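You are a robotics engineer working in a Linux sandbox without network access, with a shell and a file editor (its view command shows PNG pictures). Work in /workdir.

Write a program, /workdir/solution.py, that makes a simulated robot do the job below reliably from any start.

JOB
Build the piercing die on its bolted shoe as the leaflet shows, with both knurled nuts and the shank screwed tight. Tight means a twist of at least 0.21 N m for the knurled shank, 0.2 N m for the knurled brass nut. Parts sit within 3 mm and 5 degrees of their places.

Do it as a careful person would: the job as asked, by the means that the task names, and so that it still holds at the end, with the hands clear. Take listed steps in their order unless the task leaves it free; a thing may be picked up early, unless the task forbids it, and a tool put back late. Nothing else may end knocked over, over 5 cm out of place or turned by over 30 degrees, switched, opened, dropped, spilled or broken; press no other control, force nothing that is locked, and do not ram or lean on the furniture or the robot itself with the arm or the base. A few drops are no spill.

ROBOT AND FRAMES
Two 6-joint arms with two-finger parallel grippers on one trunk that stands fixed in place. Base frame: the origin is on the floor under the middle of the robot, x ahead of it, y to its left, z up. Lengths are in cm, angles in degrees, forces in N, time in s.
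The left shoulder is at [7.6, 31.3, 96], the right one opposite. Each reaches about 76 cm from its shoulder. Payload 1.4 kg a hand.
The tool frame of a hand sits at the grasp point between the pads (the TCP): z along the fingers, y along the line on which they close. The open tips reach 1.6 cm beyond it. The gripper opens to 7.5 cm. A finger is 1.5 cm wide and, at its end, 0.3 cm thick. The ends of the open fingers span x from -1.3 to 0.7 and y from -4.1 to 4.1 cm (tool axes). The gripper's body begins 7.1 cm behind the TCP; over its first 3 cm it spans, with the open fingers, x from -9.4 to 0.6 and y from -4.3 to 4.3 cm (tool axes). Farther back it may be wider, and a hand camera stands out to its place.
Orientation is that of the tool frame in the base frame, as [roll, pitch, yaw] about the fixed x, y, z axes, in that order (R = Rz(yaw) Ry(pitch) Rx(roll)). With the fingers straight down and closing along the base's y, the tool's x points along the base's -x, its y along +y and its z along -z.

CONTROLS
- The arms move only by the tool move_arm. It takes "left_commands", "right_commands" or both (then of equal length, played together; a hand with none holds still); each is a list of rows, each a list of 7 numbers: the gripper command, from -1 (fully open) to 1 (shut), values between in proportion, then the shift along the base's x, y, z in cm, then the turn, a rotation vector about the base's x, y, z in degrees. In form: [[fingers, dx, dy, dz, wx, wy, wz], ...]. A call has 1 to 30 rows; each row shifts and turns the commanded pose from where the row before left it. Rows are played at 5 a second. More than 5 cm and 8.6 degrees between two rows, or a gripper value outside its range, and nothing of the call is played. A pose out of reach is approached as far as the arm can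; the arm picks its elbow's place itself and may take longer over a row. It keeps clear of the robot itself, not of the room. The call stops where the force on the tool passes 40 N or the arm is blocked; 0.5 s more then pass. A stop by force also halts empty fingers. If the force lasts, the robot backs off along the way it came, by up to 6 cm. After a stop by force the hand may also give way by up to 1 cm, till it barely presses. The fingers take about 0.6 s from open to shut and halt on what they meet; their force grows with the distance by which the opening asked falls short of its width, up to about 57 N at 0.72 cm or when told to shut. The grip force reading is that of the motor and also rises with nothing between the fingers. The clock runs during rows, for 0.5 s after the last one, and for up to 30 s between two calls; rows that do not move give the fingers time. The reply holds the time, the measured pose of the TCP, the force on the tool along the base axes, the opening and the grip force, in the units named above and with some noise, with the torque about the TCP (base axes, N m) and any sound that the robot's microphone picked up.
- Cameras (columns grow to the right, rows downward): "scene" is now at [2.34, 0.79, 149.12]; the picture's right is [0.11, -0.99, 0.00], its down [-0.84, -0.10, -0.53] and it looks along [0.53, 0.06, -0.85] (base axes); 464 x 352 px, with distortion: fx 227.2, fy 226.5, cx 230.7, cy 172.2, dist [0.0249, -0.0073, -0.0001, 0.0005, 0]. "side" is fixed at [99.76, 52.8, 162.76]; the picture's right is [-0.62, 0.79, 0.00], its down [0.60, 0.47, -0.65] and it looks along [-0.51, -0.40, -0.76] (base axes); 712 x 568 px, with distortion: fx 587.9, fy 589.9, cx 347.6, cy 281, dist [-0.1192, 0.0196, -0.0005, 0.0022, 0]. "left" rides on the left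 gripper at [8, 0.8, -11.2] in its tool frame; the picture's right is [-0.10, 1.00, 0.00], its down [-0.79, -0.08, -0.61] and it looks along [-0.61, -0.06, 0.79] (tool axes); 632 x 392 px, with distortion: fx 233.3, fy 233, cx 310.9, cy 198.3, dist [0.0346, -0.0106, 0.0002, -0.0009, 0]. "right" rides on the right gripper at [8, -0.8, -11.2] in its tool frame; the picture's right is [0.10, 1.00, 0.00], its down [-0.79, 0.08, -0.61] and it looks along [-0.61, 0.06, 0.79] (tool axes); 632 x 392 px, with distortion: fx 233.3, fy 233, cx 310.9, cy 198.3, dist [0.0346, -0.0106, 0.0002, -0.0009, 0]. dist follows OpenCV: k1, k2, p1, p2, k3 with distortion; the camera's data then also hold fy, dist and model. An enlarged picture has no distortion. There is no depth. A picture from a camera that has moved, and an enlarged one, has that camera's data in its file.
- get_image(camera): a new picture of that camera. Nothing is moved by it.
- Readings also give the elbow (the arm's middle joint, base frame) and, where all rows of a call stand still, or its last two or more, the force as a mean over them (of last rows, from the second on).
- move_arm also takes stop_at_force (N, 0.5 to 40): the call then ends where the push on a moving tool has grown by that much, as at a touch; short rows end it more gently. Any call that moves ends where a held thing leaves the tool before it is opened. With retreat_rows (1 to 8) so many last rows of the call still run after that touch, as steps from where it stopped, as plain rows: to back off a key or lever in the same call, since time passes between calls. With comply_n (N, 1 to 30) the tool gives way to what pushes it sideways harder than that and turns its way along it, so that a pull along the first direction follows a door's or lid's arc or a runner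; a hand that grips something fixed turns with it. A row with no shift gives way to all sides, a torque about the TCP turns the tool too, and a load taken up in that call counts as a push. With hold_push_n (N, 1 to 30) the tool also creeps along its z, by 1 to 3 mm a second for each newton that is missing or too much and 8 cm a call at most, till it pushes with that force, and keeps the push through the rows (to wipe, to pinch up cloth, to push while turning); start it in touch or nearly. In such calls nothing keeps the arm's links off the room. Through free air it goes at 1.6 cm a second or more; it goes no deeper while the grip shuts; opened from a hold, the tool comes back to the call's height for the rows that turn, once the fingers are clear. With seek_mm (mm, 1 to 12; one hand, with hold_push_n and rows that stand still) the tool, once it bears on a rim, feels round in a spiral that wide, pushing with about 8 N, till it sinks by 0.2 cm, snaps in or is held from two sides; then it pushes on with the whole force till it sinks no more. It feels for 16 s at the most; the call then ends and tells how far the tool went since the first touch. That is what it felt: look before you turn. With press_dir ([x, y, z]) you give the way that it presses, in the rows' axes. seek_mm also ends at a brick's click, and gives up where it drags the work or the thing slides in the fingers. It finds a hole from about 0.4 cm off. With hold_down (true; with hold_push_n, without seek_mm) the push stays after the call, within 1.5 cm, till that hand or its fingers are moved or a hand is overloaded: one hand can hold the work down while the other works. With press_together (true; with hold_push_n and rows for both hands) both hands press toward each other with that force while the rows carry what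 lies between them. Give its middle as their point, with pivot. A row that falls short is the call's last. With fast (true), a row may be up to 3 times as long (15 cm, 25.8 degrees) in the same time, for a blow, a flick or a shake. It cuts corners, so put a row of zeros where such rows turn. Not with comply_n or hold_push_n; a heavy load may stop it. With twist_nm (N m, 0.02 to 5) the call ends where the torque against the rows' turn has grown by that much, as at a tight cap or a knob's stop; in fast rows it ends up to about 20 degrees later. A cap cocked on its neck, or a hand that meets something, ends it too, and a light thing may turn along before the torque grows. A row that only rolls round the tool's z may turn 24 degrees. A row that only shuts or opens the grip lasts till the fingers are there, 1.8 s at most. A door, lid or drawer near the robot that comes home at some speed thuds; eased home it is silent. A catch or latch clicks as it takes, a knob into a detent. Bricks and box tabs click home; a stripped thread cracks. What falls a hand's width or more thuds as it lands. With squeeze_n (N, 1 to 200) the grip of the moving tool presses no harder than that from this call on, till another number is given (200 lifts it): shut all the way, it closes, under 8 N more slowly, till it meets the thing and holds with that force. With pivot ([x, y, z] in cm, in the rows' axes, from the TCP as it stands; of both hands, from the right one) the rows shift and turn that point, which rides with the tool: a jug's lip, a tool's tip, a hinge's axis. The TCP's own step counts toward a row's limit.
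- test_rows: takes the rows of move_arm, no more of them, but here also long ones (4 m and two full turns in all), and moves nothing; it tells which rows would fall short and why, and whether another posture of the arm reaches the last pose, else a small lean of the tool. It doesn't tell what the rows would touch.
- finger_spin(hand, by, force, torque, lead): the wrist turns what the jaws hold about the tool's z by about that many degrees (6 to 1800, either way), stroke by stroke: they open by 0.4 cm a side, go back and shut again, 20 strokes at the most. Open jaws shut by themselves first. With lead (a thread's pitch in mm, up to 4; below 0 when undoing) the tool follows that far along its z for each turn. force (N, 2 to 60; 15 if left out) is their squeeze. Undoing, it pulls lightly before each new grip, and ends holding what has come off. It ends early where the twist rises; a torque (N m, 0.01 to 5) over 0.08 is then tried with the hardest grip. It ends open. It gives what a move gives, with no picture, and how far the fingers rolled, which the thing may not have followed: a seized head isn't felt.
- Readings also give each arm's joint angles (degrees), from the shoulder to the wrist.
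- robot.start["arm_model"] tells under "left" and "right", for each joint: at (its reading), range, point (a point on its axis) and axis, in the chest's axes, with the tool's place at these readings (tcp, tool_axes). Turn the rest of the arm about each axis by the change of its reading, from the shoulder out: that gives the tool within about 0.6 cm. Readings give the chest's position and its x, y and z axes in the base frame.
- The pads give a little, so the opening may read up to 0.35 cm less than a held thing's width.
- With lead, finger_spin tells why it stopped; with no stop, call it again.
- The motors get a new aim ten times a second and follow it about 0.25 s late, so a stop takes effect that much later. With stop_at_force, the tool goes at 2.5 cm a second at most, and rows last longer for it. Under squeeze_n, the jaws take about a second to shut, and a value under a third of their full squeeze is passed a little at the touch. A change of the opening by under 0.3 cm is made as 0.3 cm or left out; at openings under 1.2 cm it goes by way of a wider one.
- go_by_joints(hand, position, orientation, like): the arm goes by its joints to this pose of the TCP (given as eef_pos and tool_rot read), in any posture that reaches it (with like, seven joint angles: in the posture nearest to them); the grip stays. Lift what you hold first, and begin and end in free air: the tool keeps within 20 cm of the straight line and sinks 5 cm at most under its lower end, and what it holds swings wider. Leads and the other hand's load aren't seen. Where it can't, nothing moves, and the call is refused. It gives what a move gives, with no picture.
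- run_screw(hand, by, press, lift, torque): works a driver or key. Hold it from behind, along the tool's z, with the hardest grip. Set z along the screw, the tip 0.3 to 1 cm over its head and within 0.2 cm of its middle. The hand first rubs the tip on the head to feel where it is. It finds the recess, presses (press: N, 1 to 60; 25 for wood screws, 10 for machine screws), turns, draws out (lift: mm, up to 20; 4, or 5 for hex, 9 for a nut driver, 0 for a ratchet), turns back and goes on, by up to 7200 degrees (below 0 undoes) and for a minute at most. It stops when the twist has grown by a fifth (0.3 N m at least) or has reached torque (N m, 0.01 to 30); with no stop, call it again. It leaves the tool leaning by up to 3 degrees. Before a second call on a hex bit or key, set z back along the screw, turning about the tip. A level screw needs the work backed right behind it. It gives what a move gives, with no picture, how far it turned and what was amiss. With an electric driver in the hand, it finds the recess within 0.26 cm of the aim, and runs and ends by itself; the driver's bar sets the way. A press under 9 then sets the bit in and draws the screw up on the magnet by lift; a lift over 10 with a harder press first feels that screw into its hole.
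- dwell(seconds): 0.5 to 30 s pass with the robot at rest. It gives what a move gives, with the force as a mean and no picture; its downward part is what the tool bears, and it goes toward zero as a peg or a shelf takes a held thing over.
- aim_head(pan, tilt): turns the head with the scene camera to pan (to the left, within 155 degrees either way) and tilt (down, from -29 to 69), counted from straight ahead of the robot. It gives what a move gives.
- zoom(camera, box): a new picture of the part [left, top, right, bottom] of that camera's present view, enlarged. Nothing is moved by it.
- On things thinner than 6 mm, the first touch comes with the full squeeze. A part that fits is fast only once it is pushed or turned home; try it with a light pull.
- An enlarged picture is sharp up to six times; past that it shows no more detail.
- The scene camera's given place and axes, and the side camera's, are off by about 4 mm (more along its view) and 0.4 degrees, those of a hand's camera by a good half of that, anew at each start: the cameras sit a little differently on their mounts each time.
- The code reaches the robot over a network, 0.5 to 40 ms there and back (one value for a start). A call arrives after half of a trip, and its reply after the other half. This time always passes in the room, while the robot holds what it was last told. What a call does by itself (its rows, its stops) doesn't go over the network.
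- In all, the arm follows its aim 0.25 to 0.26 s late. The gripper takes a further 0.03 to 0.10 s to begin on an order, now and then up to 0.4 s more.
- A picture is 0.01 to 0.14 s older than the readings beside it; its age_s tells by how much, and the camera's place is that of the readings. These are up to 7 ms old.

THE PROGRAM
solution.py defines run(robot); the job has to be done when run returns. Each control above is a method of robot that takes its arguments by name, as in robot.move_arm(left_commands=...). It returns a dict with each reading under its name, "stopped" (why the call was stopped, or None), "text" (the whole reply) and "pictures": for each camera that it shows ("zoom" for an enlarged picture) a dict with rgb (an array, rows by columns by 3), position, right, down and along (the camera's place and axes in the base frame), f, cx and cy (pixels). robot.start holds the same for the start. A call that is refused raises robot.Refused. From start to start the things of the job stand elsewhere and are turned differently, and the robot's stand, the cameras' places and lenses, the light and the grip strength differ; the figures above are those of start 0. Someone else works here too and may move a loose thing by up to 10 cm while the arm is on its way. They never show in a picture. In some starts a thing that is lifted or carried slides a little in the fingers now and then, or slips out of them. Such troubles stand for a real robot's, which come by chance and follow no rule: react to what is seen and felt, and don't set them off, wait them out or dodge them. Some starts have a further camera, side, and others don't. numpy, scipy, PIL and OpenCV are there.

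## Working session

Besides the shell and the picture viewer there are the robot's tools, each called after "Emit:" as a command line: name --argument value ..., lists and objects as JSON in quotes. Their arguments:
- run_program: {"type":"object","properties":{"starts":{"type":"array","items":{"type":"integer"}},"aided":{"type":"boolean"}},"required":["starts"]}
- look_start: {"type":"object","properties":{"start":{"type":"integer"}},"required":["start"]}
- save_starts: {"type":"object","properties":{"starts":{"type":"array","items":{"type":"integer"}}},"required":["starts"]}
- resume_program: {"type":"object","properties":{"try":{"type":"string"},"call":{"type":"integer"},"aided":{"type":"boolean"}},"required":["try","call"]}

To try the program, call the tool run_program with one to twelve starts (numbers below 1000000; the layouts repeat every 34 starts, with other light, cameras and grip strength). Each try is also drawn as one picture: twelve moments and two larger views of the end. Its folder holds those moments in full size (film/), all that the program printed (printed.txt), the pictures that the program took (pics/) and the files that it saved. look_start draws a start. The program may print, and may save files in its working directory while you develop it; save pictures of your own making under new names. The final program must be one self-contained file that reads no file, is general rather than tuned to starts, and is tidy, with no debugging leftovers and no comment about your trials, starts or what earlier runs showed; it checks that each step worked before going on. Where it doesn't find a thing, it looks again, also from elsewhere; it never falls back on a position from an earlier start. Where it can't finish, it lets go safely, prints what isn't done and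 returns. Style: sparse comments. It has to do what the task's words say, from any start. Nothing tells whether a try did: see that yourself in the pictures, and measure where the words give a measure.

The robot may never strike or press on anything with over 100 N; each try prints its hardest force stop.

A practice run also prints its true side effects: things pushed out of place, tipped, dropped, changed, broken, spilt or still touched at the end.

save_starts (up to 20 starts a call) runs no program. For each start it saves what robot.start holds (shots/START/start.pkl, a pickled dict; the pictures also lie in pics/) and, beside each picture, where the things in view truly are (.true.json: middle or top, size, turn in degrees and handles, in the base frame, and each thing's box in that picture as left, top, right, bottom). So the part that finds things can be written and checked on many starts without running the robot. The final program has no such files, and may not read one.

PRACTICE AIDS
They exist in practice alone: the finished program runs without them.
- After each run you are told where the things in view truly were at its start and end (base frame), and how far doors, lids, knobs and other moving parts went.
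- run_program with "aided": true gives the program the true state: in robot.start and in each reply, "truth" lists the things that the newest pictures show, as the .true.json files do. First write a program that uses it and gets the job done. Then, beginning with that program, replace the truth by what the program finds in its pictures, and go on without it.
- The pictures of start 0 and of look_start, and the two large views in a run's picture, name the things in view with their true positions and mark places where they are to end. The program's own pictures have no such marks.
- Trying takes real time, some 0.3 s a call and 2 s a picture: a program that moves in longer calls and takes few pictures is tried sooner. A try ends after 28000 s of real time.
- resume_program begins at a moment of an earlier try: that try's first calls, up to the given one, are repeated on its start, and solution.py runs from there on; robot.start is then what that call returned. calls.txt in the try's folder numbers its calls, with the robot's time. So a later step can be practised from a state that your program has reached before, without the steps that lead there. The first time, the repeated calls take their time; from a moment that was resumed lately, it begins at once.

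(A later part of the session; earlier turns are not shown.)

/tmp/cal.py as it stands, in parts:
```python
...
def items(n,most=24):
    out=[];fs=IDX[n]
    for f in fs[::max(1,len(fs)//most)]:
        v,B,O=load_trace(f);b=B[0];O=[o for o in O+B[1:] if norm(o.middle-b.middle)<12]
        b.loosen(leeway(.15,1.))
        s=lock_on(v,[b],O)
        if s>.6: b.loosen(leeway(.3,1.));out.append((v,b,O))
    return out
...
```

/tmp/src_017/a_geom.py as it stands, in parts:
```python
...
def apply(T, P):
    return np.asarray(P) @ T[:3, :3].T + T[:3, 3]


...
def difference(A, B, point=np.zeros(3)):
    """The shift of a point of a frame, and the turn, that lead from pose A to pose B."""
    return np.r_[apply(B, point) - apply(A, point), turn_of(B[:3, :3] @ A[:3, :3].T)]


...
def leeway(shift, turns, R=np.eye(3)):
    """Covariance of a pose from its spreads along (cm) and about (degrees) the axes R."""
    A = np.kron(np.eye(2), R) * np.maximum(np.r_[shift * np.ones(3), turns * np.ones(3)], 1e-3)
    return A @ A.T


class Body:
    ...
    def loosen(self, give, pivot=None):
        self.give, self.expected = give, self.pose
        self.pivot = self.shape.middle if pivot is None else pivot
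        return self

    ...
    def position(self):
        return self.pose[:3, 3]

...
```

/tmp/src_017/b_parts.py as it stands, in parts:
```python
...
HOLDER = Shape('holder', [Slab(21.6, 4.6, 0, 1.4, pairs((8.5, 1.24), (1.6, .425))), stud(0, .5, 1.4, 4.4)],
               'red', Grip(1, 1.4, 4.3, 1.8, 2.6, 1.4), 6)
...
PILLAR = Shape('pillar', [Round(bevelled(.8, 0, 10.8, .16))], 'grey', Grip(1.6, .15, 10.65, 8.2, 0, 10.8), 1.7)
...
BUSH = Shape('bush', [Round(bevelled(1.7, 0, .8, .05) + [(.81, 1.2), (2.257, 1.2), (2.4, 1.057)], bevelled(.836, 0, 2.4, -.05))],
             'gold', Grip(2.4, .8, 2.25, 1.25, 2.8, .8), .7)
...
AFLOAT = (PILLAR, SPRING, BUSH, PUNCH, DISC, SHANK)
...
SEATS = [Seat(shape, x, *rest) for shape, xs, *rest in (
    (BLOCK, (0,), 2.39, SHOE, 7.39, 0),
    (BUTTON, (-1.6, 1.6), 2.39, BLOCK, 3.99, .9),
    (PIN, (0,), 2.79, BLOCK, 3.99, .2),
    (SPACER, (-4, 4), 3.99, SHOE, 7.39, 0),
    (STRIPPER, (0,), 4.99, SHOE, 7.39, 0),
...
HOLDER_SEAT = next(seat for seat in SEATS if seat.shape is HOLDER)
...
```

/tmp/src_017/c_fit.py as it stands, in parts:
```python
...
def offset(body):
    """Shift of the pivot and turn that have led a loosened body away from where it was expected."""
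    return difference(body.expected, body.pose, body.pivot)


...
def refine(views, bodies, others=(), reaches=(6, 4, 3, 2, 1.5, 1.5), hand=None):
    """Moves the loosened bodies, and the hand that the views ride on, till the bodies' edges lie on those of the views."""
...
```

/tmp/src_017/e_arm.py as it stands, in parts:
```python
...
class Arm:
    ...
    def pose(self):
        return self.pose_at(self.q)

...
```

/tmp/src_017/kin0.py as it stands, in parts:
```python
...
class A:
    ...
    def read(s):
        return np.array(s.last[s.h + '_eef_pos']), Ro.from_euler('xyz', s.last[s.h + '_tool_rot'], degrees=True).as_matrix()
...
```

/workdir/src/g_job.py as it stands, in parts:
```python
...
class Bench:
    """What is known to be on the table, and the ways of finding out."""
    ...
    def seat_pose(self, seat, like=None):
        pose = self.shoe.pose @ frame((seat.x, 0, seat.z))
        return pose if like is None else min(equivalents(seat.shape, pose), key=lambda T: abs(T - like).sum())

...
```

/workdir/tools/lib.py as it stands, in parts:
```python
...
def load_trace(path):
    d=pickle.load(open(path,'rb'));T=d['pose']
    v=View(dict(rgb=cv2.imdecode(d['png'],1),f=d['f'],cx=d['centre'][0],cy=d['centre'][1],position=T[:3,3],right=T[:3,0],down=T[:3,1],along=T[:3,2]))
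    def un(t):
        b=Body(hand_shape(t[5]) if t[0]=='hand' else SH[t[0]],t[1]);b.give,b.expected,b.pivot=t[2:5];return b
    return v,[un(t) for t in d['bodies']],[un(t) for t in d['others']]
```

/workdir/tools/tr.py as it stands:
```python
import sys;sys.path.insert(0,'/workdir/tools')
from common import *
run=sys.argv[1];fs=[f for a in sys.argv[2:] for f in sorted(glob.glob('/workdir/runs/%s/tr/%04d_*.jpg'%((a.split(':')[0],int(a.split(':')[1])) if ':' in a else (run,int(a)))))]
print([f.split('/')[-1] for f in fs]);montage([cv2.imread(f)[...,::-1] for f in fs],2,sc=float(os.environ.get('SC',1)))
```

View /workdir/runs/017_start17/film.png

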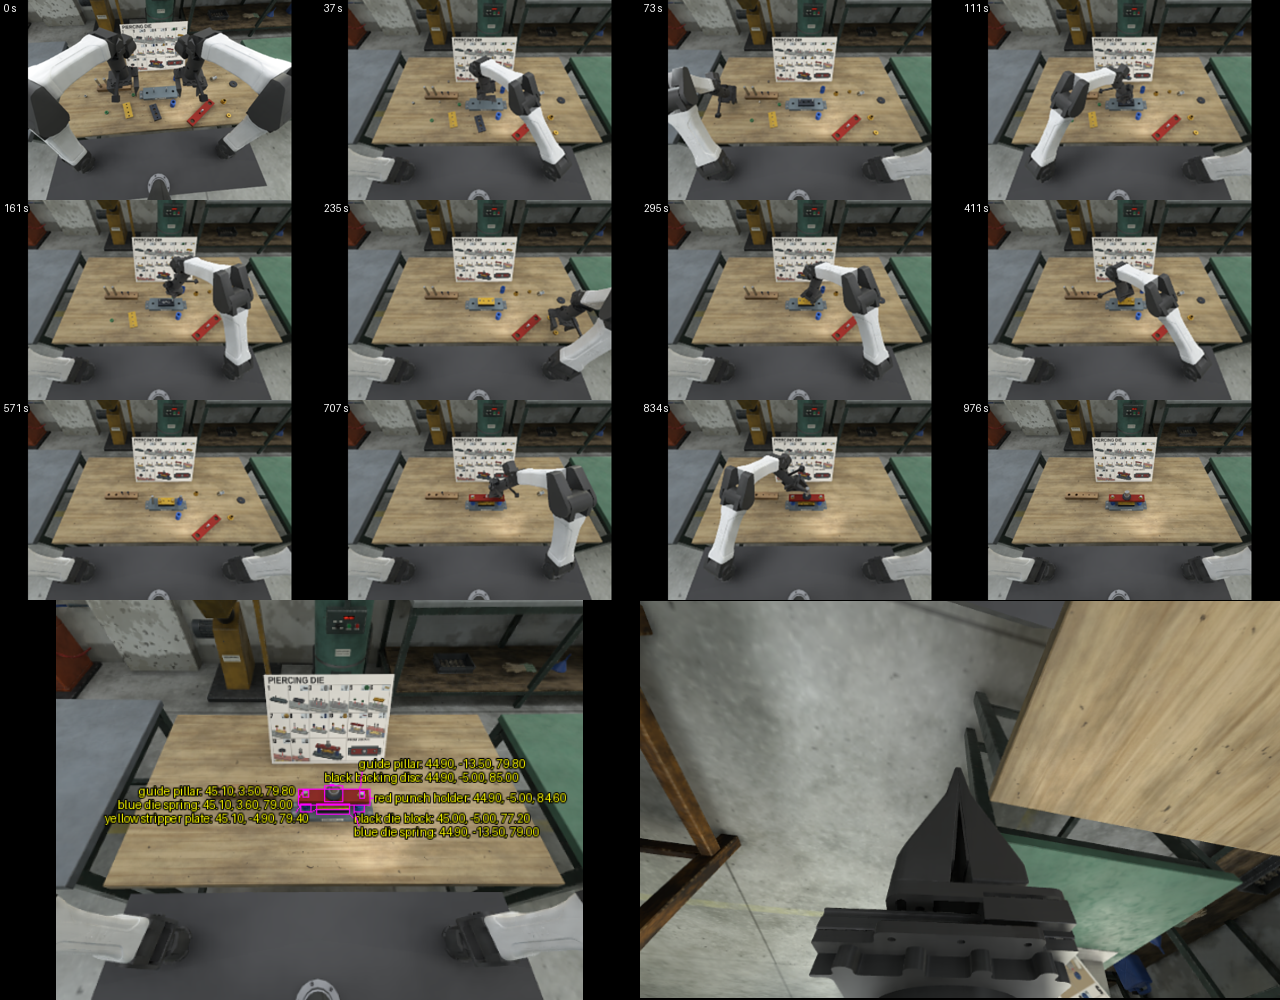

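```bash
cd /workdir; cat /tmp/h.py; SC=1 python3 tools/tr.py 017_start17 658 017_start15:841 017_start18:705 017_start16:791
```

```text
exec(open('/workdir/tools/lib.py').read())
np.set_printoptions(precision=2,suppress=True,linewidth=200)
class A:
    def __init__(s,h): s.pose=h.pose;s.h=h
    def hand(s,*views): return Body(s.h.shape,s.pose,list(views)).loosen(leeway(.12,.3),np.zeros(3))
for run,n in [a.split(':') for a in sys.argv[1:]]:
    f=sorted(glob.glob('/workdir/runs/015_start%s/tr/%04d_check*.pkl'%(run,int(n))))[0]
    v,bodies,others=load_trace(f)
    b=Bench.__new__(Bench);b.shoe=bodies[1];b.shoe.give=None;b.built=dict(zip(SEATS,bodies[2:]));pend=bodies[0]
    for s,x in b.built.items():
        if x.shape in AFLOAT or x.shape is HOLDER: x.pose=b.seat_pose(s,x.pose)
    t=time.time();hand=b.locate_hand(A(others[0]),[v],[pend]);refine([v],b.assembly,[hand,pend],(3,2,1.5),hand)
    s,h=next(i for i in b.built.items() if i[0].shape is HOLDER)
    print(run,n,'%.2f'%agreement(v,b.assembly,[hand,pend]),'holder',difference(b.seat_pose(s,h.pose),h.pose),'sd',np.sqrt(np.diag(h.spread)),'hand',offset(hand),'%.1fs'%(time.time()-t))
    IM=globals().setdefault('IM',[]);IM.append(overlay(v,b.assembly,[hand,pend],1))
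    for s,x in b.built.items():
        if x.shape in AFLOAT+(STRIPPER,BLOCK) and x.shape is not PUNCH: print('    ',x.name,difference(b.seat_pose(s,x.pose),x.pose,x.shape.middle),'%.2f %d'%match(v,x,b.assembly+[hand,pend]))
    print('    shoe',match(v,b.shoe,b.assembly+[hand,pend]),match(v,h,b.assembly+[hand,pend]))
cv2.imwrite('/workdir/pics/m.png',np.hstack(IM)[...,::-1])
['0658_assembly.jpg', '0841_assembly.jpg', '0705_assembly.jpg', '0791_assembly.jpg']
```

View /workdir/pics/m.png

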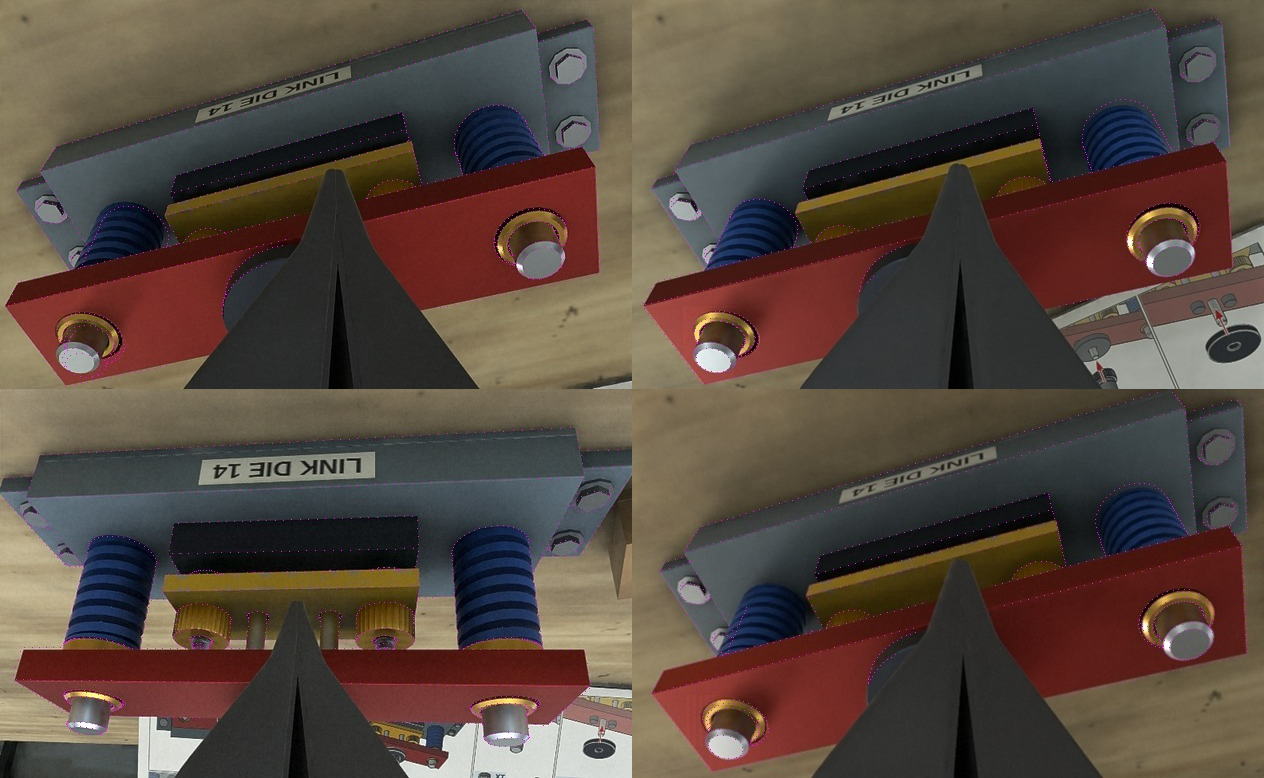

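```bash
cd /workdir; cat > /tmp/h2.py <<'EOF'
exec(open('/workdir/tools/lib.py').read())
np.set_printoptions(precision=2,suppress=True,linewidth=200)
for run,n in [a.split(':') for a in sys.argv[1:]]:
    f=sorted(glob.glob('/workdir/runs/%s/tr/%04d_assembly*.pkl'%(run,int(n))))[0]
    for label,hp in (('tight',((.13,.13,.02),(.2,.2,1.2))),('wide',((.3,.3,.02),(.2,.2,4))),('roll',((.3,.3,.02),(.3,1.5,4))),('free',((.3,.3,.2),(1.5,1.5,4)))):
        v,bodies,others=load_trace(f)
        b=Bench.__new__(Bench);b.shoe=bodies[0];b.shoe.give=None;b.built=dict(zip(SEATS,bodies[1:]))
        hand=others[0];hand.riders=[v];hand.loosen(leeway(.3,1),np.zeros(3))
        for s,x in b.built.items():
            x.riders=[]
            if x.shape is HOLDER: x.loosen(leeway(*hp),.7*Z)
            elif x.shape is PILLAR: x.loosen(leeway((.03,.03,.02),(2,2,0)),1*Z)
            elif x.shape in AFLOAT: x.loosen(leeway((.3,.3,hp[0][2]),(1,1,0)))
            else: x.loosen(leeway((.05,.05,.02),(.2,.2,.4)))
            x.expected=b.seat_pose(s,x.pose)
        refine([v],b.assembly,[hand],(3,3,2,2,1.5,1.5),hand)
        h=b.built[HOLDER_SEAT];d=lambda s,x,p:difference(b.seat_pose(s,x.pose),x.pose,p)
        print(run,label,'holder',d(HOLDER_SEAT,h,.7*Z),'sd',np.sqrt(np.diag(h.spread)),'ends',[apply(h.pose,e*8.5*X)[0].round(2)-apply(b.seat_pose(HOLDER_SEAT,h.pose),e*8.5*X)[0].round(2) for e in(1,-1)][::1 if h.pose[1,0]>0 else -1])
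        print('       ',*['%s y%.0f %s'%(x.name,x.position[1],d(s,x,Z*(8.4 if x.shape is PILLAR else 1.2))[:3]) for s,x in b.built.items() if x.shape in(BUSH,PILLAR)],'hand',offset(hand))
EOF
python3 /tmp/h2.py 017_start17:658 017_start15:841 017_start18:705 017_start16:791 | sed 's/np.float64//g; s/00000000[0-9]*//g; s/99999999[0-9]*//g'
```

```text
017_start17 tight holder [-0.05 -0.02 -0.01  0.02  0.04 -0.94] sd [0.03 0.03 0.02 0.17 0.18 0.14] ends [(0.08), (-0.18)]
        pillar y-13 [-0.09 -0.01 -0.  ] pillar y4 [0.1  0.02 0.  ] bush y-13 [ 0.12 -0.02  0.  ] bush y4 [0.14 0.04 0.  ] hand [-0.1  -0.03 -0.02  0.08 -0.35  0.04]
017_start17 wide holder [-0.06 -0.02 -0.01  0.01  0.05 -0.95] sd [0.03 0.03 0.02 0.17 0.18 0.15] ends [(0.08), (-0.1)]
        pillar y-13 [-0.09 -0.01 -0.  ] pillar y4 [0.1  0.02 0.  ] bush y-13 [ 0.11 -0.01  0.  ] bush y4 [0.13 0.03 0.  ] hand [-0.11 -0.04 -0.02  0.09 -0.37  0.04]
017_start17 roll holder [-0.06 -0.02 -0.01  0.05  0.41 -0.93] sd [0.03 0.03 0.02 0.22 0.43 0.17] ends [(0.07), (-0.1)]
        pillar y-13 [-0.08 -0.01 -0.  ] pillar y4 [0.11 0.02 0.  ] bush y-13 [ 0.14 -0.04  0.  ] bush y4 [0.14 0.03 0.  ] hand [-0.09 -0.03 -0.02  0.08 -0.3   0.03]
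017_start17 free holder [-0.02 -0.01 -0.06 -0.16  0.37 -1.08] sd [0.04 0.04 0.05 0.38 0.44 0.27] ends [(0.13), (-0.18)]
        pillar y-13 [-0.08 -0.   -0.  ] pillar y4 [0.11 0.01 0.  ] bush y-13 [0.11 0.02 0.03] bush y4 [0.13 0.03 0.02] hand [-0.07 -0.02 -0.04  0.06 -0.25  0.02]
017_start15 tight holder [ 0.04  0.08 -0.01  0.05  0.   -0.13] sd [0.03 0.03 0.02 0.17 0.18 0.15] ends [(0.06), (0.03)]
        pillar y-13 [-0.04 -0.01  0.  ] pillar y4 [0.18 0.03 0.  ] bush y-13 [-0.09  0.01  0.  ] bush y4 [0.16 0.05 0.  ] hand [-0.01  0.04 -0.   -0.11 -0.03 -0.04]
017_start15 wide holder [ 0.05  0.09 -0.01  0.03  0.01 -0.13] sd [0.03 0.03 0.02 0.17 0.18 0.15] ends [(0.06), (0.03)]
        pillar y-13 [-0.04 -0.01  0.  ] pillar y4 [0.18 0.04 0.  ] bush y-13 [-0.09  0.01  0.  ] bush y4 [0.16 0.06 0.  ] hand [-0.    0.05 -0.01 -0.13 -0.01 -0.04]
017_start15 roll holder [ 0.05  0.09 -0.01  0.07  0.04 -0.11] sd [0.03 0.03 0.02 0.23 0.45 0.18] ends [(0.06), (0.03)]
        pillar y-13 [-0.04 -0.01  0.  ] pillar y4 [0.18 0.04 0.  ] bush y-13 [-0.09  0.01  0.  ] bush y4 [0.16 0.06 0.  ] hand [ 0.    0.04 -0.   -0.12 -0.01 -0.04]
017_start15 free holder [ 0.1   0.1  -0.08 -0.17 -0.05 -0.31] sd [0.05 0.04 0.05 0.41 0.47 0.29] ends [(0.14), (0.06)]
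        pillar y-13 [-0.05  0.01 -0.  ] pillar y4 [ 0.18  0.03 -0.  ] bush y-13 [-0.08  0.02 -0.01] bush y4 [0.13 0.04 0.04] hand [ 0.03  0.03 -0.02 -0.08  0.06 -0.03]
017_start18 tight holder [ 0.07  0.03 -0.01  0.02 -0.02  0.56] sd [0.04 0.03 0.01 0.14 0.17 0.39] ends [(-0.00), (0.15)]
        pillar y-3 [ 0.05 -0.02  0.  ] pillar y14 [0.05 0.03 0.  ] bush y-3 [ 0.11 -0.02  0.  ] bush y14 [0.09 0.03 0.  ] hand [-0.01  0.04  0.01 -0.12 -0.   -0.12]
017_start18 wide holder [ 0.08  0.03 -0.01  0.03 -0.01  0.6 ] sd [0.04 0.03 0.01 0.15 0.17 0.42] ends [(0.0), (0.17)]
        pillar y-3 [ 0.06 -0.01  0.  ] pillar y14 [0.05 0.03 0.  ] bush y-3 [ 0.11 -0.02  0.  ] bush y14 [0.09 0.03 0.  ] hand [-0.    0.04  0.01 -0.12  0.01 -0.11]
017_start18 roll holder [ 0.08  0.03 -0.01  0.04 -0.09  0.64] sd [0.04 0.04 0.01 0.18 0.33 0.48] ends [(-0.00), (0.17)]
        pillar y-3 [ 0.05 -0.01  0.  ] pillar y14 [0.05 0.03 0.  ] bush y-3 [ 0.11 -0.02  0.  ] bush y14 [0.08 0.03 0.  ] hand [-0.01  0.04  0.01 -0.12 -0.01 -0.11]
017_start18 free holder [ 0.1   0.03 -0.02  0.02 -0.05  0.52] sd [0.06 0.05 0.02 0.24 0.34 0.61] ends [(0.03), (0.17)]
        pillar y-3 [ 0.04 -0.    0.  ] pillar y14 [0.05 0.02 0.  ] bush y-3 [ 0.12 -0.02 -0.  ] bush y14 [0.03 0.02 0.03] hand [ 0.    0.04  0.   -0.1   0.03 -0.1 ]
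017_start16 tight holder [ 0.03 -0.11 -0.01  0.01  0.03  0.43] sd [0.03 0.03 0.02 0.17 0.19 0.16] ends [(-0.03), (0.09)]
        pillar y-13 [-0.   -0.03  0.  ] pillar y4 [ 0.03 -0.01  0.  ] bush y-13 [ 0.13  0.03 -0.  ] bush y4 [ 0.03 -0.05  0.  ] hand [-0.06  0.05 -0.05 -0.13 -0.28 -0.08]
017_start16 wide holder [ 0.03 -0.13 -0.01  0.03  0.03  0.45] sd [0.03 0.03 0.02 0.18 0.19 0.16] ends [(-0.03), (0.1)]
        pillar y-13 [-0.   -0.04  0.  ] pillar y4 [ 0.03 -0.01  0.  ] bush y-13 [ 0.13  0.03 -0.  ] bush y4 [ 0.03 -0.05  0.  ] hand [-0.06  0.04 -0.05 -0.12 -0.28 -0.07]
017_start16 roll holder [ 0.03 -0.13 -0.01  0.1   0.33  0.49] sd [0.03 0.03 0.02 0.23 0.46 0.19] ends [(-0.04), (0.1)]
        pillar y-13 [ 0.   -0.03  0.  ] pillar y4 [ 0.03 -0.01  0.  ] bush y-13 [ 0.13  0.03 -0.  ] bush y4 [ 0.04 -0.05  0.  ] hand [-0.05  0.05 -0.05 -0.13 -0.22 -0.08]
017_start16 free holder [ 0.1  -0.11 -0.1  -0.26  0.2   0.18] sd [0.05 0.04 0.05 0.41 0.49 0.29] ends [(0.07), (0.13)]
        pillar y-13 [-0.   -0.02  0.  ] pillar y4 [ 0.03 -0.02  0.  ] bush y-13 [ 0.15  0.02 -0.01] bush y4 [ 0.03 -0.06  0.02] hand [-0.01  0.03 -0.06 -0.07 -0.13 -0.06]
```

```bash
cd /workdir; wc -l src/*.py; ls runs | tail -20
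```

```text
   306 src/a_geom.py
    86 src/b_parts.py
   248 src/c_fit.py
   271 src/d_find.py
    75 src/dev_main.py
   318 src/e_arm.py
    19 src/exp1.py
    52 src/exp2.py
    54 src/exp3.py
    33 src/exp4.py
   341 src/f_plan.py
   315 src/g_job.py
   380 src/h_job.py
    68 src/kin0.py
    41 src/x_exp.py
    41 src/x_ik.py
    16 src/x_try.py
  2664 total
012_start2
012_start6
012_start7
013_start0
013_start1
013_start3
013_start9
014_start3
015_start2
015_start4
015_start5
015_start7
016_start14
016_start6
016_start8
016_start9
017_start15
017_start16
017_start17
017_start18
```

```bash
cd /workdir; cat src/h_job.py
```

```text
PATIENCE = 3000


class Job(Bench):
    """The handling of the parts."""

    # ------------------------------------------------------------ taking and setting down

    def widest_opening(self, body, pose):
        """The opening that leaves the fingers the most room, both to a part and to the things around it."""
        room, width = self.room(body), body.shape.grip.width
        return max(np.minimum(width + np.array([3, 2, 1.2, .8]), WIDEST),
                   key=lambda w: min((w - width) / 2, np.r_[-1, MARGINS][room.clearance(pose[None], w)[0]]) + .01 * w * (w < width + 1.3))

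    def take(self, body, carry):
        """Grips and lifts a part, unless it turns out to lie otherwise than was planned."""
        arm, shape, goal = carry.arm, body.shape, carry.start @ carry.grasp
        opening = max(self.widest_opening(body, goal), shape.grip.width + 1.2)
        cloud, sink = hand_cloud(WIDEST)
        close = min(body.points()[:, 2].max() - apply(goal, TIP * Z)[2] + .9, 2.4)
        above = max(-(self.room().gap(apply(goal, cloud)) - sink).min() + 2.5, close + 1.5)
        self.hover(arm, goal, above, WIDEST)
        arm.set_opening(opening)
        for height in [above] + [4.5] * int(above > 7.5) + [close] * 3:
            if height < above:
                arm.glide(shifted(goal, height * Z), 2.5)
            way = goal - arm.pose
            change = self.look_at(arm, body, .6 if height == above else .1)
            if change is None:
                return False
            goal = change @ goal
            if height == close and norm((goal - arm.pose - way)[:3, 3]) < .35:
                break
        R, spare, spin = level_axes(goal), (opening - shape.grip.width) / 2, 3 if shape.round else 1.5
        arm.trim(shifted(goal, close * Z), strictness((.3, .25 * spare, .6), (1.5, 2, spin), R), TIP * Z, 2)
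        arm.glide(goal, .8, touching=True)
        arm.trim(goal, strictness((.2, .15, .12), (1.5, 2, spin), R), TIP * Z, 3)
        note('  before grip', difference(goal, arm.pose, TIP * Z))  # dev
        if norm(difference(goal, arm.pose, TIP * Z)[:3]) > .7:
            self.withdraw(arm, body)
            raise Trouble(f'the fingers did not get around the {body.name}')
        arm.work_fingers(0)
        note('  gripped', arm.opening, arm.reply[arm.name + '_grasp_force'], difference(goal, arm.pose, TIP * Z))  # dev
        if not -.45 < arm.opening - shape.grip.width < .25:
            self.withdraw(arm, body, opening)
            raise Trouble(f'the fingers missed the {body.name}')
        found = inv(arm.pose) @ goal @ inv(carry.grasp)
        pads = apply(inv(found), Z) * (shape in (BLOCK, STRIPPER), 0, 1)
        across = found[:3, 1] if shape in (BLOCK, STRIPPER) else np.cross(found[:3, 2], np.cross(Y, found[:3, 2]))
        squared = nudged(found, np.r_[0, 0, 0, turn_of(swing(across * np.sign(across[1]), Y))], apply(found, pads))
        arm.held, arm.in_hand = body, shifted(squared, -Y * apply(squared, pads)[1])
        self.loose.remove(body)
        arm.bear(shape.weight)
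        if not arm.glide(shifted(arm.pose, 3.2 * Z), 1.2, touching=shape in (PILLAR, PUNCH)):
            raise Trouble(f'the {body.name} could not be lifted')
        return True

    def let_go(self, arm):
        body = arm.held
        arm.bear(0.0)
        arm.held = None
        self.withdraw(arm, body, self.widest_opening(body, arm.pose))

    def withdraw(self, arm, body, opening=None):
        level = arm.pose[2, 3] + max(body.points()[:, 2].max() - apply(arm.pose, TIP * Z)[2] + 1.2, 2)
        for _ in range(2):
            if arm.pose[2, 3] < level - .7:
                arm.follow(arm.sweep([arm.q, lifted(arm, arm.q, arm.pose[2, 3] + 1.2), lifted(arm, arm.q, level)]), opening=opening)

    def set_down(self, arm, end):
        body = arm.held
        self.hover(arm, end @ inv(arm.in_hand), 3)
        with suppress(Trouble):
            self.look_in_hand(arm, arm.picture(body.points(200), 1.2), [arm.hand()])
        arm.in_hand = inv(arm.pose) @ body.pose
        goal = end @ inv(arm.in_hand)
        arm.glide(shifted(goal, .6 * Z))
        for depth in (.3, .8):
            arm.glide(shifted(goal, -depth * Z), .4, touching=True)
            note('  set down', difference(goal, arm.pose))  # dev
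            if arm.pose[2, 3] - goal[2, 3] > .2 - depth:
                break
        place = body.middle
        self.let_go(arm)
        body.pose = end if is_lying(end) or not body.shape.round else flat(*end[:2, 3], TABLE)
        body.pose = shifted(body.pose, (place - apply(end, body.shape.middle)) * (1, 1, 0))
        self.loose.append(body)

    def put_away(self, arm):
        """Sets a held part down on an open place."""
        relays = relay_stations(self.room(), self.corners, [arm], arm.held, inv(arm.in_hand)[None], arm.held.shape.round)
        cost, _, _, end = min((relay.choice() for relay in relays), key=lambda choice: choice[0], default=[np.inf] * 4)
        if np.isinf(cost):
            raise Trouble(f'there is no place to set the {arm.held.name} down')
        self.set_down(arm, end)

    def shove(self, body):
        """Pushes a part that cannot be taken to a better place."""
        plan = plan_shove(self.room(body), self.room(), self.corners, self.arms, body)
        if not plan:
            raise Trouble(f'the {body.name} is out of reach')
        arm, first, last = plan
        note('SHOVE', body.name, arm.name, first[:3, 3], last[:3, 3], first[:3, 2])  # dev
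        self.hover(arm, first, 3, 0)
        for depth in (.6, 1.2):
            arm.glide(shifted(first, -depth * Z), .7, touching=True)
            if arm.pose[2, 3] - first[2, 3] > .25 - depth:
                break
        level = Z * np.clip(arm.pose[2, 3] - .2 - first[2, 3], -1, .2)
        arm.glide(shifted(last, level), .5, touching=True)
        arm.glide(shifted(arm.pose, unit(first[:3, 3] - last[:3, 3]) * .5 + 2.5 * Z))
        self.loose.remove(body)
        self.survey()

    # ------------------------------------------------------------ putting parts in

    def mouth(self, seat, like):
        return self.guided(seat, seat.entry, like)

    def aim(self, arm, mouth, height, exact):
        """The pose from which a dip brings the held part into a mouth, and the weights for a miss of it."""
        shape, q = arm.held.shape, arm.joints_for(mouth @ inv(arm.in_hand))
        step, way = arm.shoulder_way(q, arm.in_hand[:3, 3])
        weights = strictness((exact, exact, .35), (1.2, 1.2, 8) if shape.round else (1.2, 1.2, np.degrees(exact / shape.radius) * 1.2))
        return arm.pose_at(q + height * step), weights @ (np.eye(6) - np.outer(way * (1, 1, 0, 1, 1, 1), np.eye(6)[2]))

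    def enter(self, arm, seat, like):
        """Dips the held part at the mouth of its seat till it sinks in, aiming anew and then also nearer and farther."""
        exact, travel = .03 if seat.shape in (PIN, PUNCH) else .06, seat.entry - seat.z - seat.drop
        self.travel(arm, arm.joints_for(shifted(self.mouth(seat, like), (2.5 if seat.shape is HOLDER else 1.8) * Z) @ inv(arm.in_hand)))
        self.look_at_seat(arm, seat)
        arm.glide(self.aim(arm, self.mouth(seat, like), .9, exact)[0], 1)
        for attempt, beyond in enumerate((0, 0, .07, -.07, 0, .15, -.15, 0)):
            for _ in range(3 if attempt or exact < .05 or seat.shape is SHANK else 1):
                self.look_at_seat(arm, seat)
                mouth, foot = shifted(self.mouth(seat, like), beyond * level_axes(arm.pose)[:, 0]), arm.in_hand[:3, 3]
                goal, weights = self.aim(arm, mouth, .75, exact)
                note('  hover', difference(goal, arm.pose, foot), '%.1f' % norm(weights @ difference(arm.pose, goal, foot)))  # dev
                if norm(weights @ difference(arm.pose, goal, foot)) < 1.3:
                    break
                arm.trim(goal, weights, foot, 5)
                note('  steered', difference(goal, arm.pose, foot), '%.1f' % norm(weights @ difference(arm.pose, goal, foot)))  # dev
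            for depth in (.7, 1.3) if travel > .6 else (.8,):
                arm.dip(arm.held.position[2] - mouth[2, 3] + depth, foot)
                note('  dipped', difference(mouth, arm.held.pose))  # dev
                if travel > .6 and arm.held.position[2] - mouth[2, 3] < -.5:
                    return
            self.look_at_seat(arm, seat)
            miss = difference(self.mouth(seat, like), arm.held.pose)
            note('  probed', miss)  # dev
            if miss[2] < -min(.45, travel - .18) and norm(miss[:2]) < .25:
                return
            arm.dip(miss[2] - .75, foot)
        raise Trouble(f'the {seat.shape.name} did not go in')

    def insert(self, arm, seat, like):
        """Brings the held part down to its seat, rocking it where it sticks, and lets it go."""
        body = arm.held
        self.enter(arm, seat, like)
        mouth = self.mouth(seat, like)
        home = shifted(mouth, (seat.z + seat.drop - seat.entry) * Z)
        for press, *rock in ((.1, 0, 0), (.8, 0, 0), (.5, 1.5, 0), (.5, 0, 1.5), (.5, -1.5, 0), (.5, 0, -1.5)):
            if body.position[2] - home[2, 3] > .3:
                pose = nudged(shifted(home, -press * Z), np.r_[0, 0, 0, rock, 0], mouth[:3, 3])
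                arm.follow(arm.line(pose @ inv(arm.in_hand), .8, arm.in_hand[:3, 3]), touching=True)
                note('  lowered', difference(home, body.pose), arm.reply['stopped'] or '')  # dev
                if body.position[2] > max(mouth[2, 3] - .6, home[2, 3] + .6):
                    raise Trouble(f'the {body.name} stuck at the mouth of its seat')
        self.pending = body
        self.let_go(arm)

    def press(self, seat):
        """Presses the pending part down with the finger tips, where it stands highest."""
        body, grip = self.pending, seat.shape.grip
        high_end = 0 if body.shape.round else np.clip(body.pose[2, 0] * 200, -1, 1) * min(.7 * body.shape.high[0], 5)
        home = shifted(self.guided(seat, seat.z, body.pose), body.pose[:3, 0] * high_end)
        grasps = np.array([upright_grasp(grip.face, tilt) for tilt in range(-10, 31, 5)])
        poses = frame(home[:3, 3]) @ hinge(2, heading(home[:3, 0]) + np.arange(0, 360, 15 if body.shape.round else 90))
        rise = body.position[2] - home[2, 3] + 1.5
        cost, k, g, pose = Station(self.room(body), self.arms, grasps, shifted(poses, .15 * Z), grip.straddle, rise).choice()
        note('  PRESS', cost)  # dev
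        if np.isfinite(cost):
            arm, goal = self.arms[k], shifted(pose, -.15 * Z) @ grasps[g]
            self.hover(arm, goal, max(rise, seat.entry - seat.z - grip.face + 1.5), grip.straddle)
            self.measure(arm, seat, [rise - 1.5], .5)
            arm.trim(shifted(goal, (arm.pose[2, 3] - goal[2, 3]) * Z), strictness((.12, .12, .5), (2, 2, 5)), TIP * Z)
            arm.glide(shifted(goal, -1.2 * Z), .6, touching=True)
            note('  pressed', difference(goal, arm.pose, TIP * Z))  # dev
            self.withdraw(arm, body)
            arm.work_fingers(max(grip.width + 1, 4))

    def screw(self, seat, height):
        """Turns the pending part down by its knurl with a light grip, and then with the hardest till the fingers slip."""
        body, knurl, place = self.pending, 2 * seat.shape.high[0], self.seat_pose(seat)[:3, 3]
        opening, room = knurl + 1.6, self.room(body)
        (_, run), arm = max(((stroke_poses(room, arm, place, opening), arm) for arm in self.arms), key=lambda o: o[0][0] - 6 * o[1].parked)
        if len(run) < 12:
            raise Trouble(f'the {body.name} cannot be turned')
        note('  SCREW', arm.name, len(run), 'tilt %.0f' % angle(run[0][:3, 2], -Z), 'elbow %.0f' % arm.joints_for(run)[:, 2].min())  # dev

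        def poses():
            lifts = max(height + .1 - KNURL_TIP, 0) - .002 * np.arange(len(run))
            return np.array([shifted(T, (body.position - place) * (1, 1, 0) + lift * Z) for T, lift in zip(run, lifts)])

        self.hover(arm, poses()[0], body.shape.high[2] + .8, opening)
        self.measure(arm, seat, [height], .45)
        arm.glide(poses()[0])
        turns, heights, torques, firm = len(run) * STROKE_STEP / 360, [], [], False
        while len(heights) * turns < 16:
            arm.trim(poses()[0], strictness((.3, .25, .2), (3, 3, 10), level_axes(run[0])), TIP * Z, 2)
            seen = self.measure(arm, seat, [height], .45)
            height = height if seen is None else seen
            heights.append(height)
            earlier = heights[:-int(2.5 / turns + 1)]
            stalled = bool(earlier) and height > earlier[-1] - .1
            if stalled and len(torques) > 16:
                self.withdraw(arm, body)
                if np.median(torques[-12:]) > .24:
                    return
                raise Trouble(f'the {body.name} does not run down its thread')
            firm, path = firm or stalled or height < .14, arm.joints_for(poses())
            step = 10 if firm else len(path)
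            for k in range(0, len(path) - 4, step):
                torque = arm.twist(path[k:k + step + 1], None if k else 0 if firm else knurl - .25, not firm)
                note('  stroke', len(heights), k, 'firm' * int(firm), 'torque %.2f' % (-9 if torque is None else torque), arm.opening, arm.reply[arm.name + '_grasp_force'], arm.lag)  # dev
                if torque is None or arm.opening < knurl - .4:
                    break
                torques += [torque] * int(firm)
                if sum(torque > .33 for torque in torques[-3:]) > 1:
                    return self.withdraw(arm, body, opening)
            arm.follow([*path[norm(path - arm.q).argmin():2:-6], path[0]], opening=opening, fast=not arm.adrift)
        self.withdraw(arm, body)
        raise Trouble(f'the {body.name} did not get tight')

    def overhang(self, face):
        """How far a face of the holder stands out from where it belongs."""
        holder = self.built[HOLDER_SEAT]
        return (apply(inv(self.seat_pose(HOLDER_SEAT, holder.pose)) @ holder.pose, face.mark) - face.mark) @ face.out

    def nudge(self, face):
        holder = self.built[HOLDER_SEAT]
        out, marks = holder.pose[:3, :3] @ face.out, np.vstack([holder.points(40), self.shoe.points(40)])
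        plan = plan_nudge(self.room(), self.arms, apply(holder.pose, face.points), out, holder.position[2] + 1.4, marks)
        if not plan:
            return
        arm, start = plan
        note('  NUDGE', arm.name, out, start[:3, 3], 'tilt %.0f' % angle(start[:3, 2], -Z), 'elbow %.0f' % arm.joints_for(start)[2], 'x', start[:3, 0])  # dev
        self.hover(arm, start, 3, 0)
        self.look_at_assembly(arm)
        push = .5
        arm.glide(start, 1)
        while self.overhang(face) > .05 and push < 3 and not arm.halted:
            push += max(self.overhang(face), .2)
            arm.glide(shifted(start, -push * out), .5, touching=True)
            self.look_at_assembly(arm)
            note('  nudged %.2f' % push, np.array([self.overhang(f) for f in FACES[::2]]), difference(start, arm.pose, TIP * Z))  # dev
        arm.glide(start, 1)
        arm.glide(shifted(start, 3 * Z))

    def centre_holder(self, tolerance, tries):
        """Pushes the holder back over the shoe, from where the pillars' play has let it go. Tells how far off it remains."""
        for attempt in range(tries + 1):
            self.inspect()
            face = max(FACES, key=self.overhang)
            note('  HOLDER off', np.array([self.overhang(f) for f in FACES[::2]]))  # dev
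            if attempt == tries or self.overhang(face) < tolerance:
                return self.overhang(face)
            self.nudge(face)

    # ------------------------------------------------------------ the steps

    def choose(self, seat):
        """The part to take next on the way to filling a seat, and its carry, or None if it cannot be taken."""
        options = []
        for body in [b for b in self.loose if b.shape is seat.shape]:
            for other in self.loose:
                if other.middle[2] > body.middle[2] and other is not body and body.distance(other.points() - .3 * Z).min() < -.1:
                    return other, plan_carry(self.room(other), self.corners, self.arms, other)
            room = self.room(body)
            options.append((body, plan_carry(room, self.corners, self.arms, body, partial(seat_station, room, self.arms, seat, self.seat_pose(seat)))))
        # A part that has fallen onto the assembly goes first.
        return min(options, key=lambda o: (self.shoe.distance(o[0].middle * (1, 1, 0) + Z * (TABLE + .5)) > 0, o[1].cost if o[1] else np.inf))

    def bring(self, seat):
        for _ in range(10):
            body, carry = self.choose(seat)
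            if not carry:
                self.shove(body)
                continue
            note(body.name.upper(), seat.x, carry.arm.name, 'cost %.1f' % carry.cost, 'tilt %.0f' % heading((-carry.grasp[2, 2], carry.grasp[0, 2])), 'elbow %.0f/%.0f' % tuple(carry.arm.joints_for(T @ carry.grasp)[2] for T in (carry.start, carry.end)), body.position, body.axis, 'final' if carry.final else carry.end[:3, 3])  # dev
            if self.take(body, carry):
                if carry.final:
                    return self.insert(carry.arm, seat, carry.end)
                self.set_down(carry.arm, carry.end)
        raise Trouble(f'the {seat.shape.name} could not be brought to its seat')

    def fit(self, seat):
        if seat.shape in self.missing() and not self.pending:
            self.look_around(seat.shape, self.mishap)
        if not self.pending and seat.shape in self.missing():
            self.pending = Body(seat.shape, self.seat_pose(seat))
        if not self.pending:
            if seat.shape is PUNCH and max(map(self.overhang, FACES)) > .17:
                self.centre_holder(.17, 2)
            self.bring(seat)
        height = self.check(seat)
        checkpoint(self)  # dev
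        if seat.shape in THREADED and height < seat.drop + .3:
            self.screw(seat, height)
            height = self.check(seat)
        for limit in (.2, .25) * (seat.shape not in THREADED):
            # A punch lands on the stripper if the holder is off centre.
            if height > limit and seat.shape is PUNCH:
                self.centre_holder(.08, 2)
                height = self.check(seat)
            if height > limit:
                self.press(seat)
                height = self.check(seat)
        if height > .33:
            if seat.shape not in THREADED or height > seat.drop:
                self.loose.append(self.pending)
                self.pending = None
            raise Trouble(f'the {seat.shape.name} stands {10 * height:.0f} mm high')
        self.built[seat], self.pending = self.pending, None

    def finish(self):
        if self.centre_holder(.15, 4) > .22:
            raise Trouble('the holder stands off centre')
        self.finished = True

    def free_hands(self):
        for arm in self.arms:
            if arm.held:
                self.put_away(arm)
            elif arm.opening > .25 and arm.reply[arm.name + '_grasp_force'] > 5:
                arm.work_fingers(arm.opening + 1.4)
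            self.park(arm)

    def persist(self, step):
        """Does a step; after a mishap it frees the hands, looks anew and comes from another side."""
        self.mishap = self.shoe.position
        for attempt in range(10):
            if max(arm.reply['t'] for arm in self.arms) > PATIENCE:
                raise Trouble('the job has taken too long')
            self.favour = turn(Z * 140 * attempt) @ X * (attempt > 1)
            try:
                if attempt:
                    self.free_hands()
                    self.survey()
                return step()
            except Exception as trouble:
                print(f'Trying again: {trouble}')
                note('TROUBLE', '' if isinstance(trouble, Trouble) else traceback.format_exc())  # dev
                self.mishap = next((arm.pose[:3, 3] for arm in self.arms if not arm.parked), self.mishap)
        raise Trouble('a step failed ten times')

    def build(self):
        for seat in SEATS:
            if seat not in self.built:  # dev
                self.persist(partial(self.fit, seat))  # dev
            checkpoint(self)  # dev
            continue  # dev
            self.persist(partial(self.fit, seat))
        self.persist(self.finish)


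def run(robot):
    job = Job(robot)
    try:
        job.prepare()
        job.build()
    except Exception as trouble:
        print(f'Stopped: {trouble}')
    for _ in range(3):
        with suppress(Exception):
            job.free_hands()
    undone = [seat.shape.name for seat in SEATS if seat not in job.built] + ['centring of the holder'] * (not job.finished)
    print('Not done: ' + ', '.join(undone) if undone else 'The die is built, with both nuts and the shank tight.')
```

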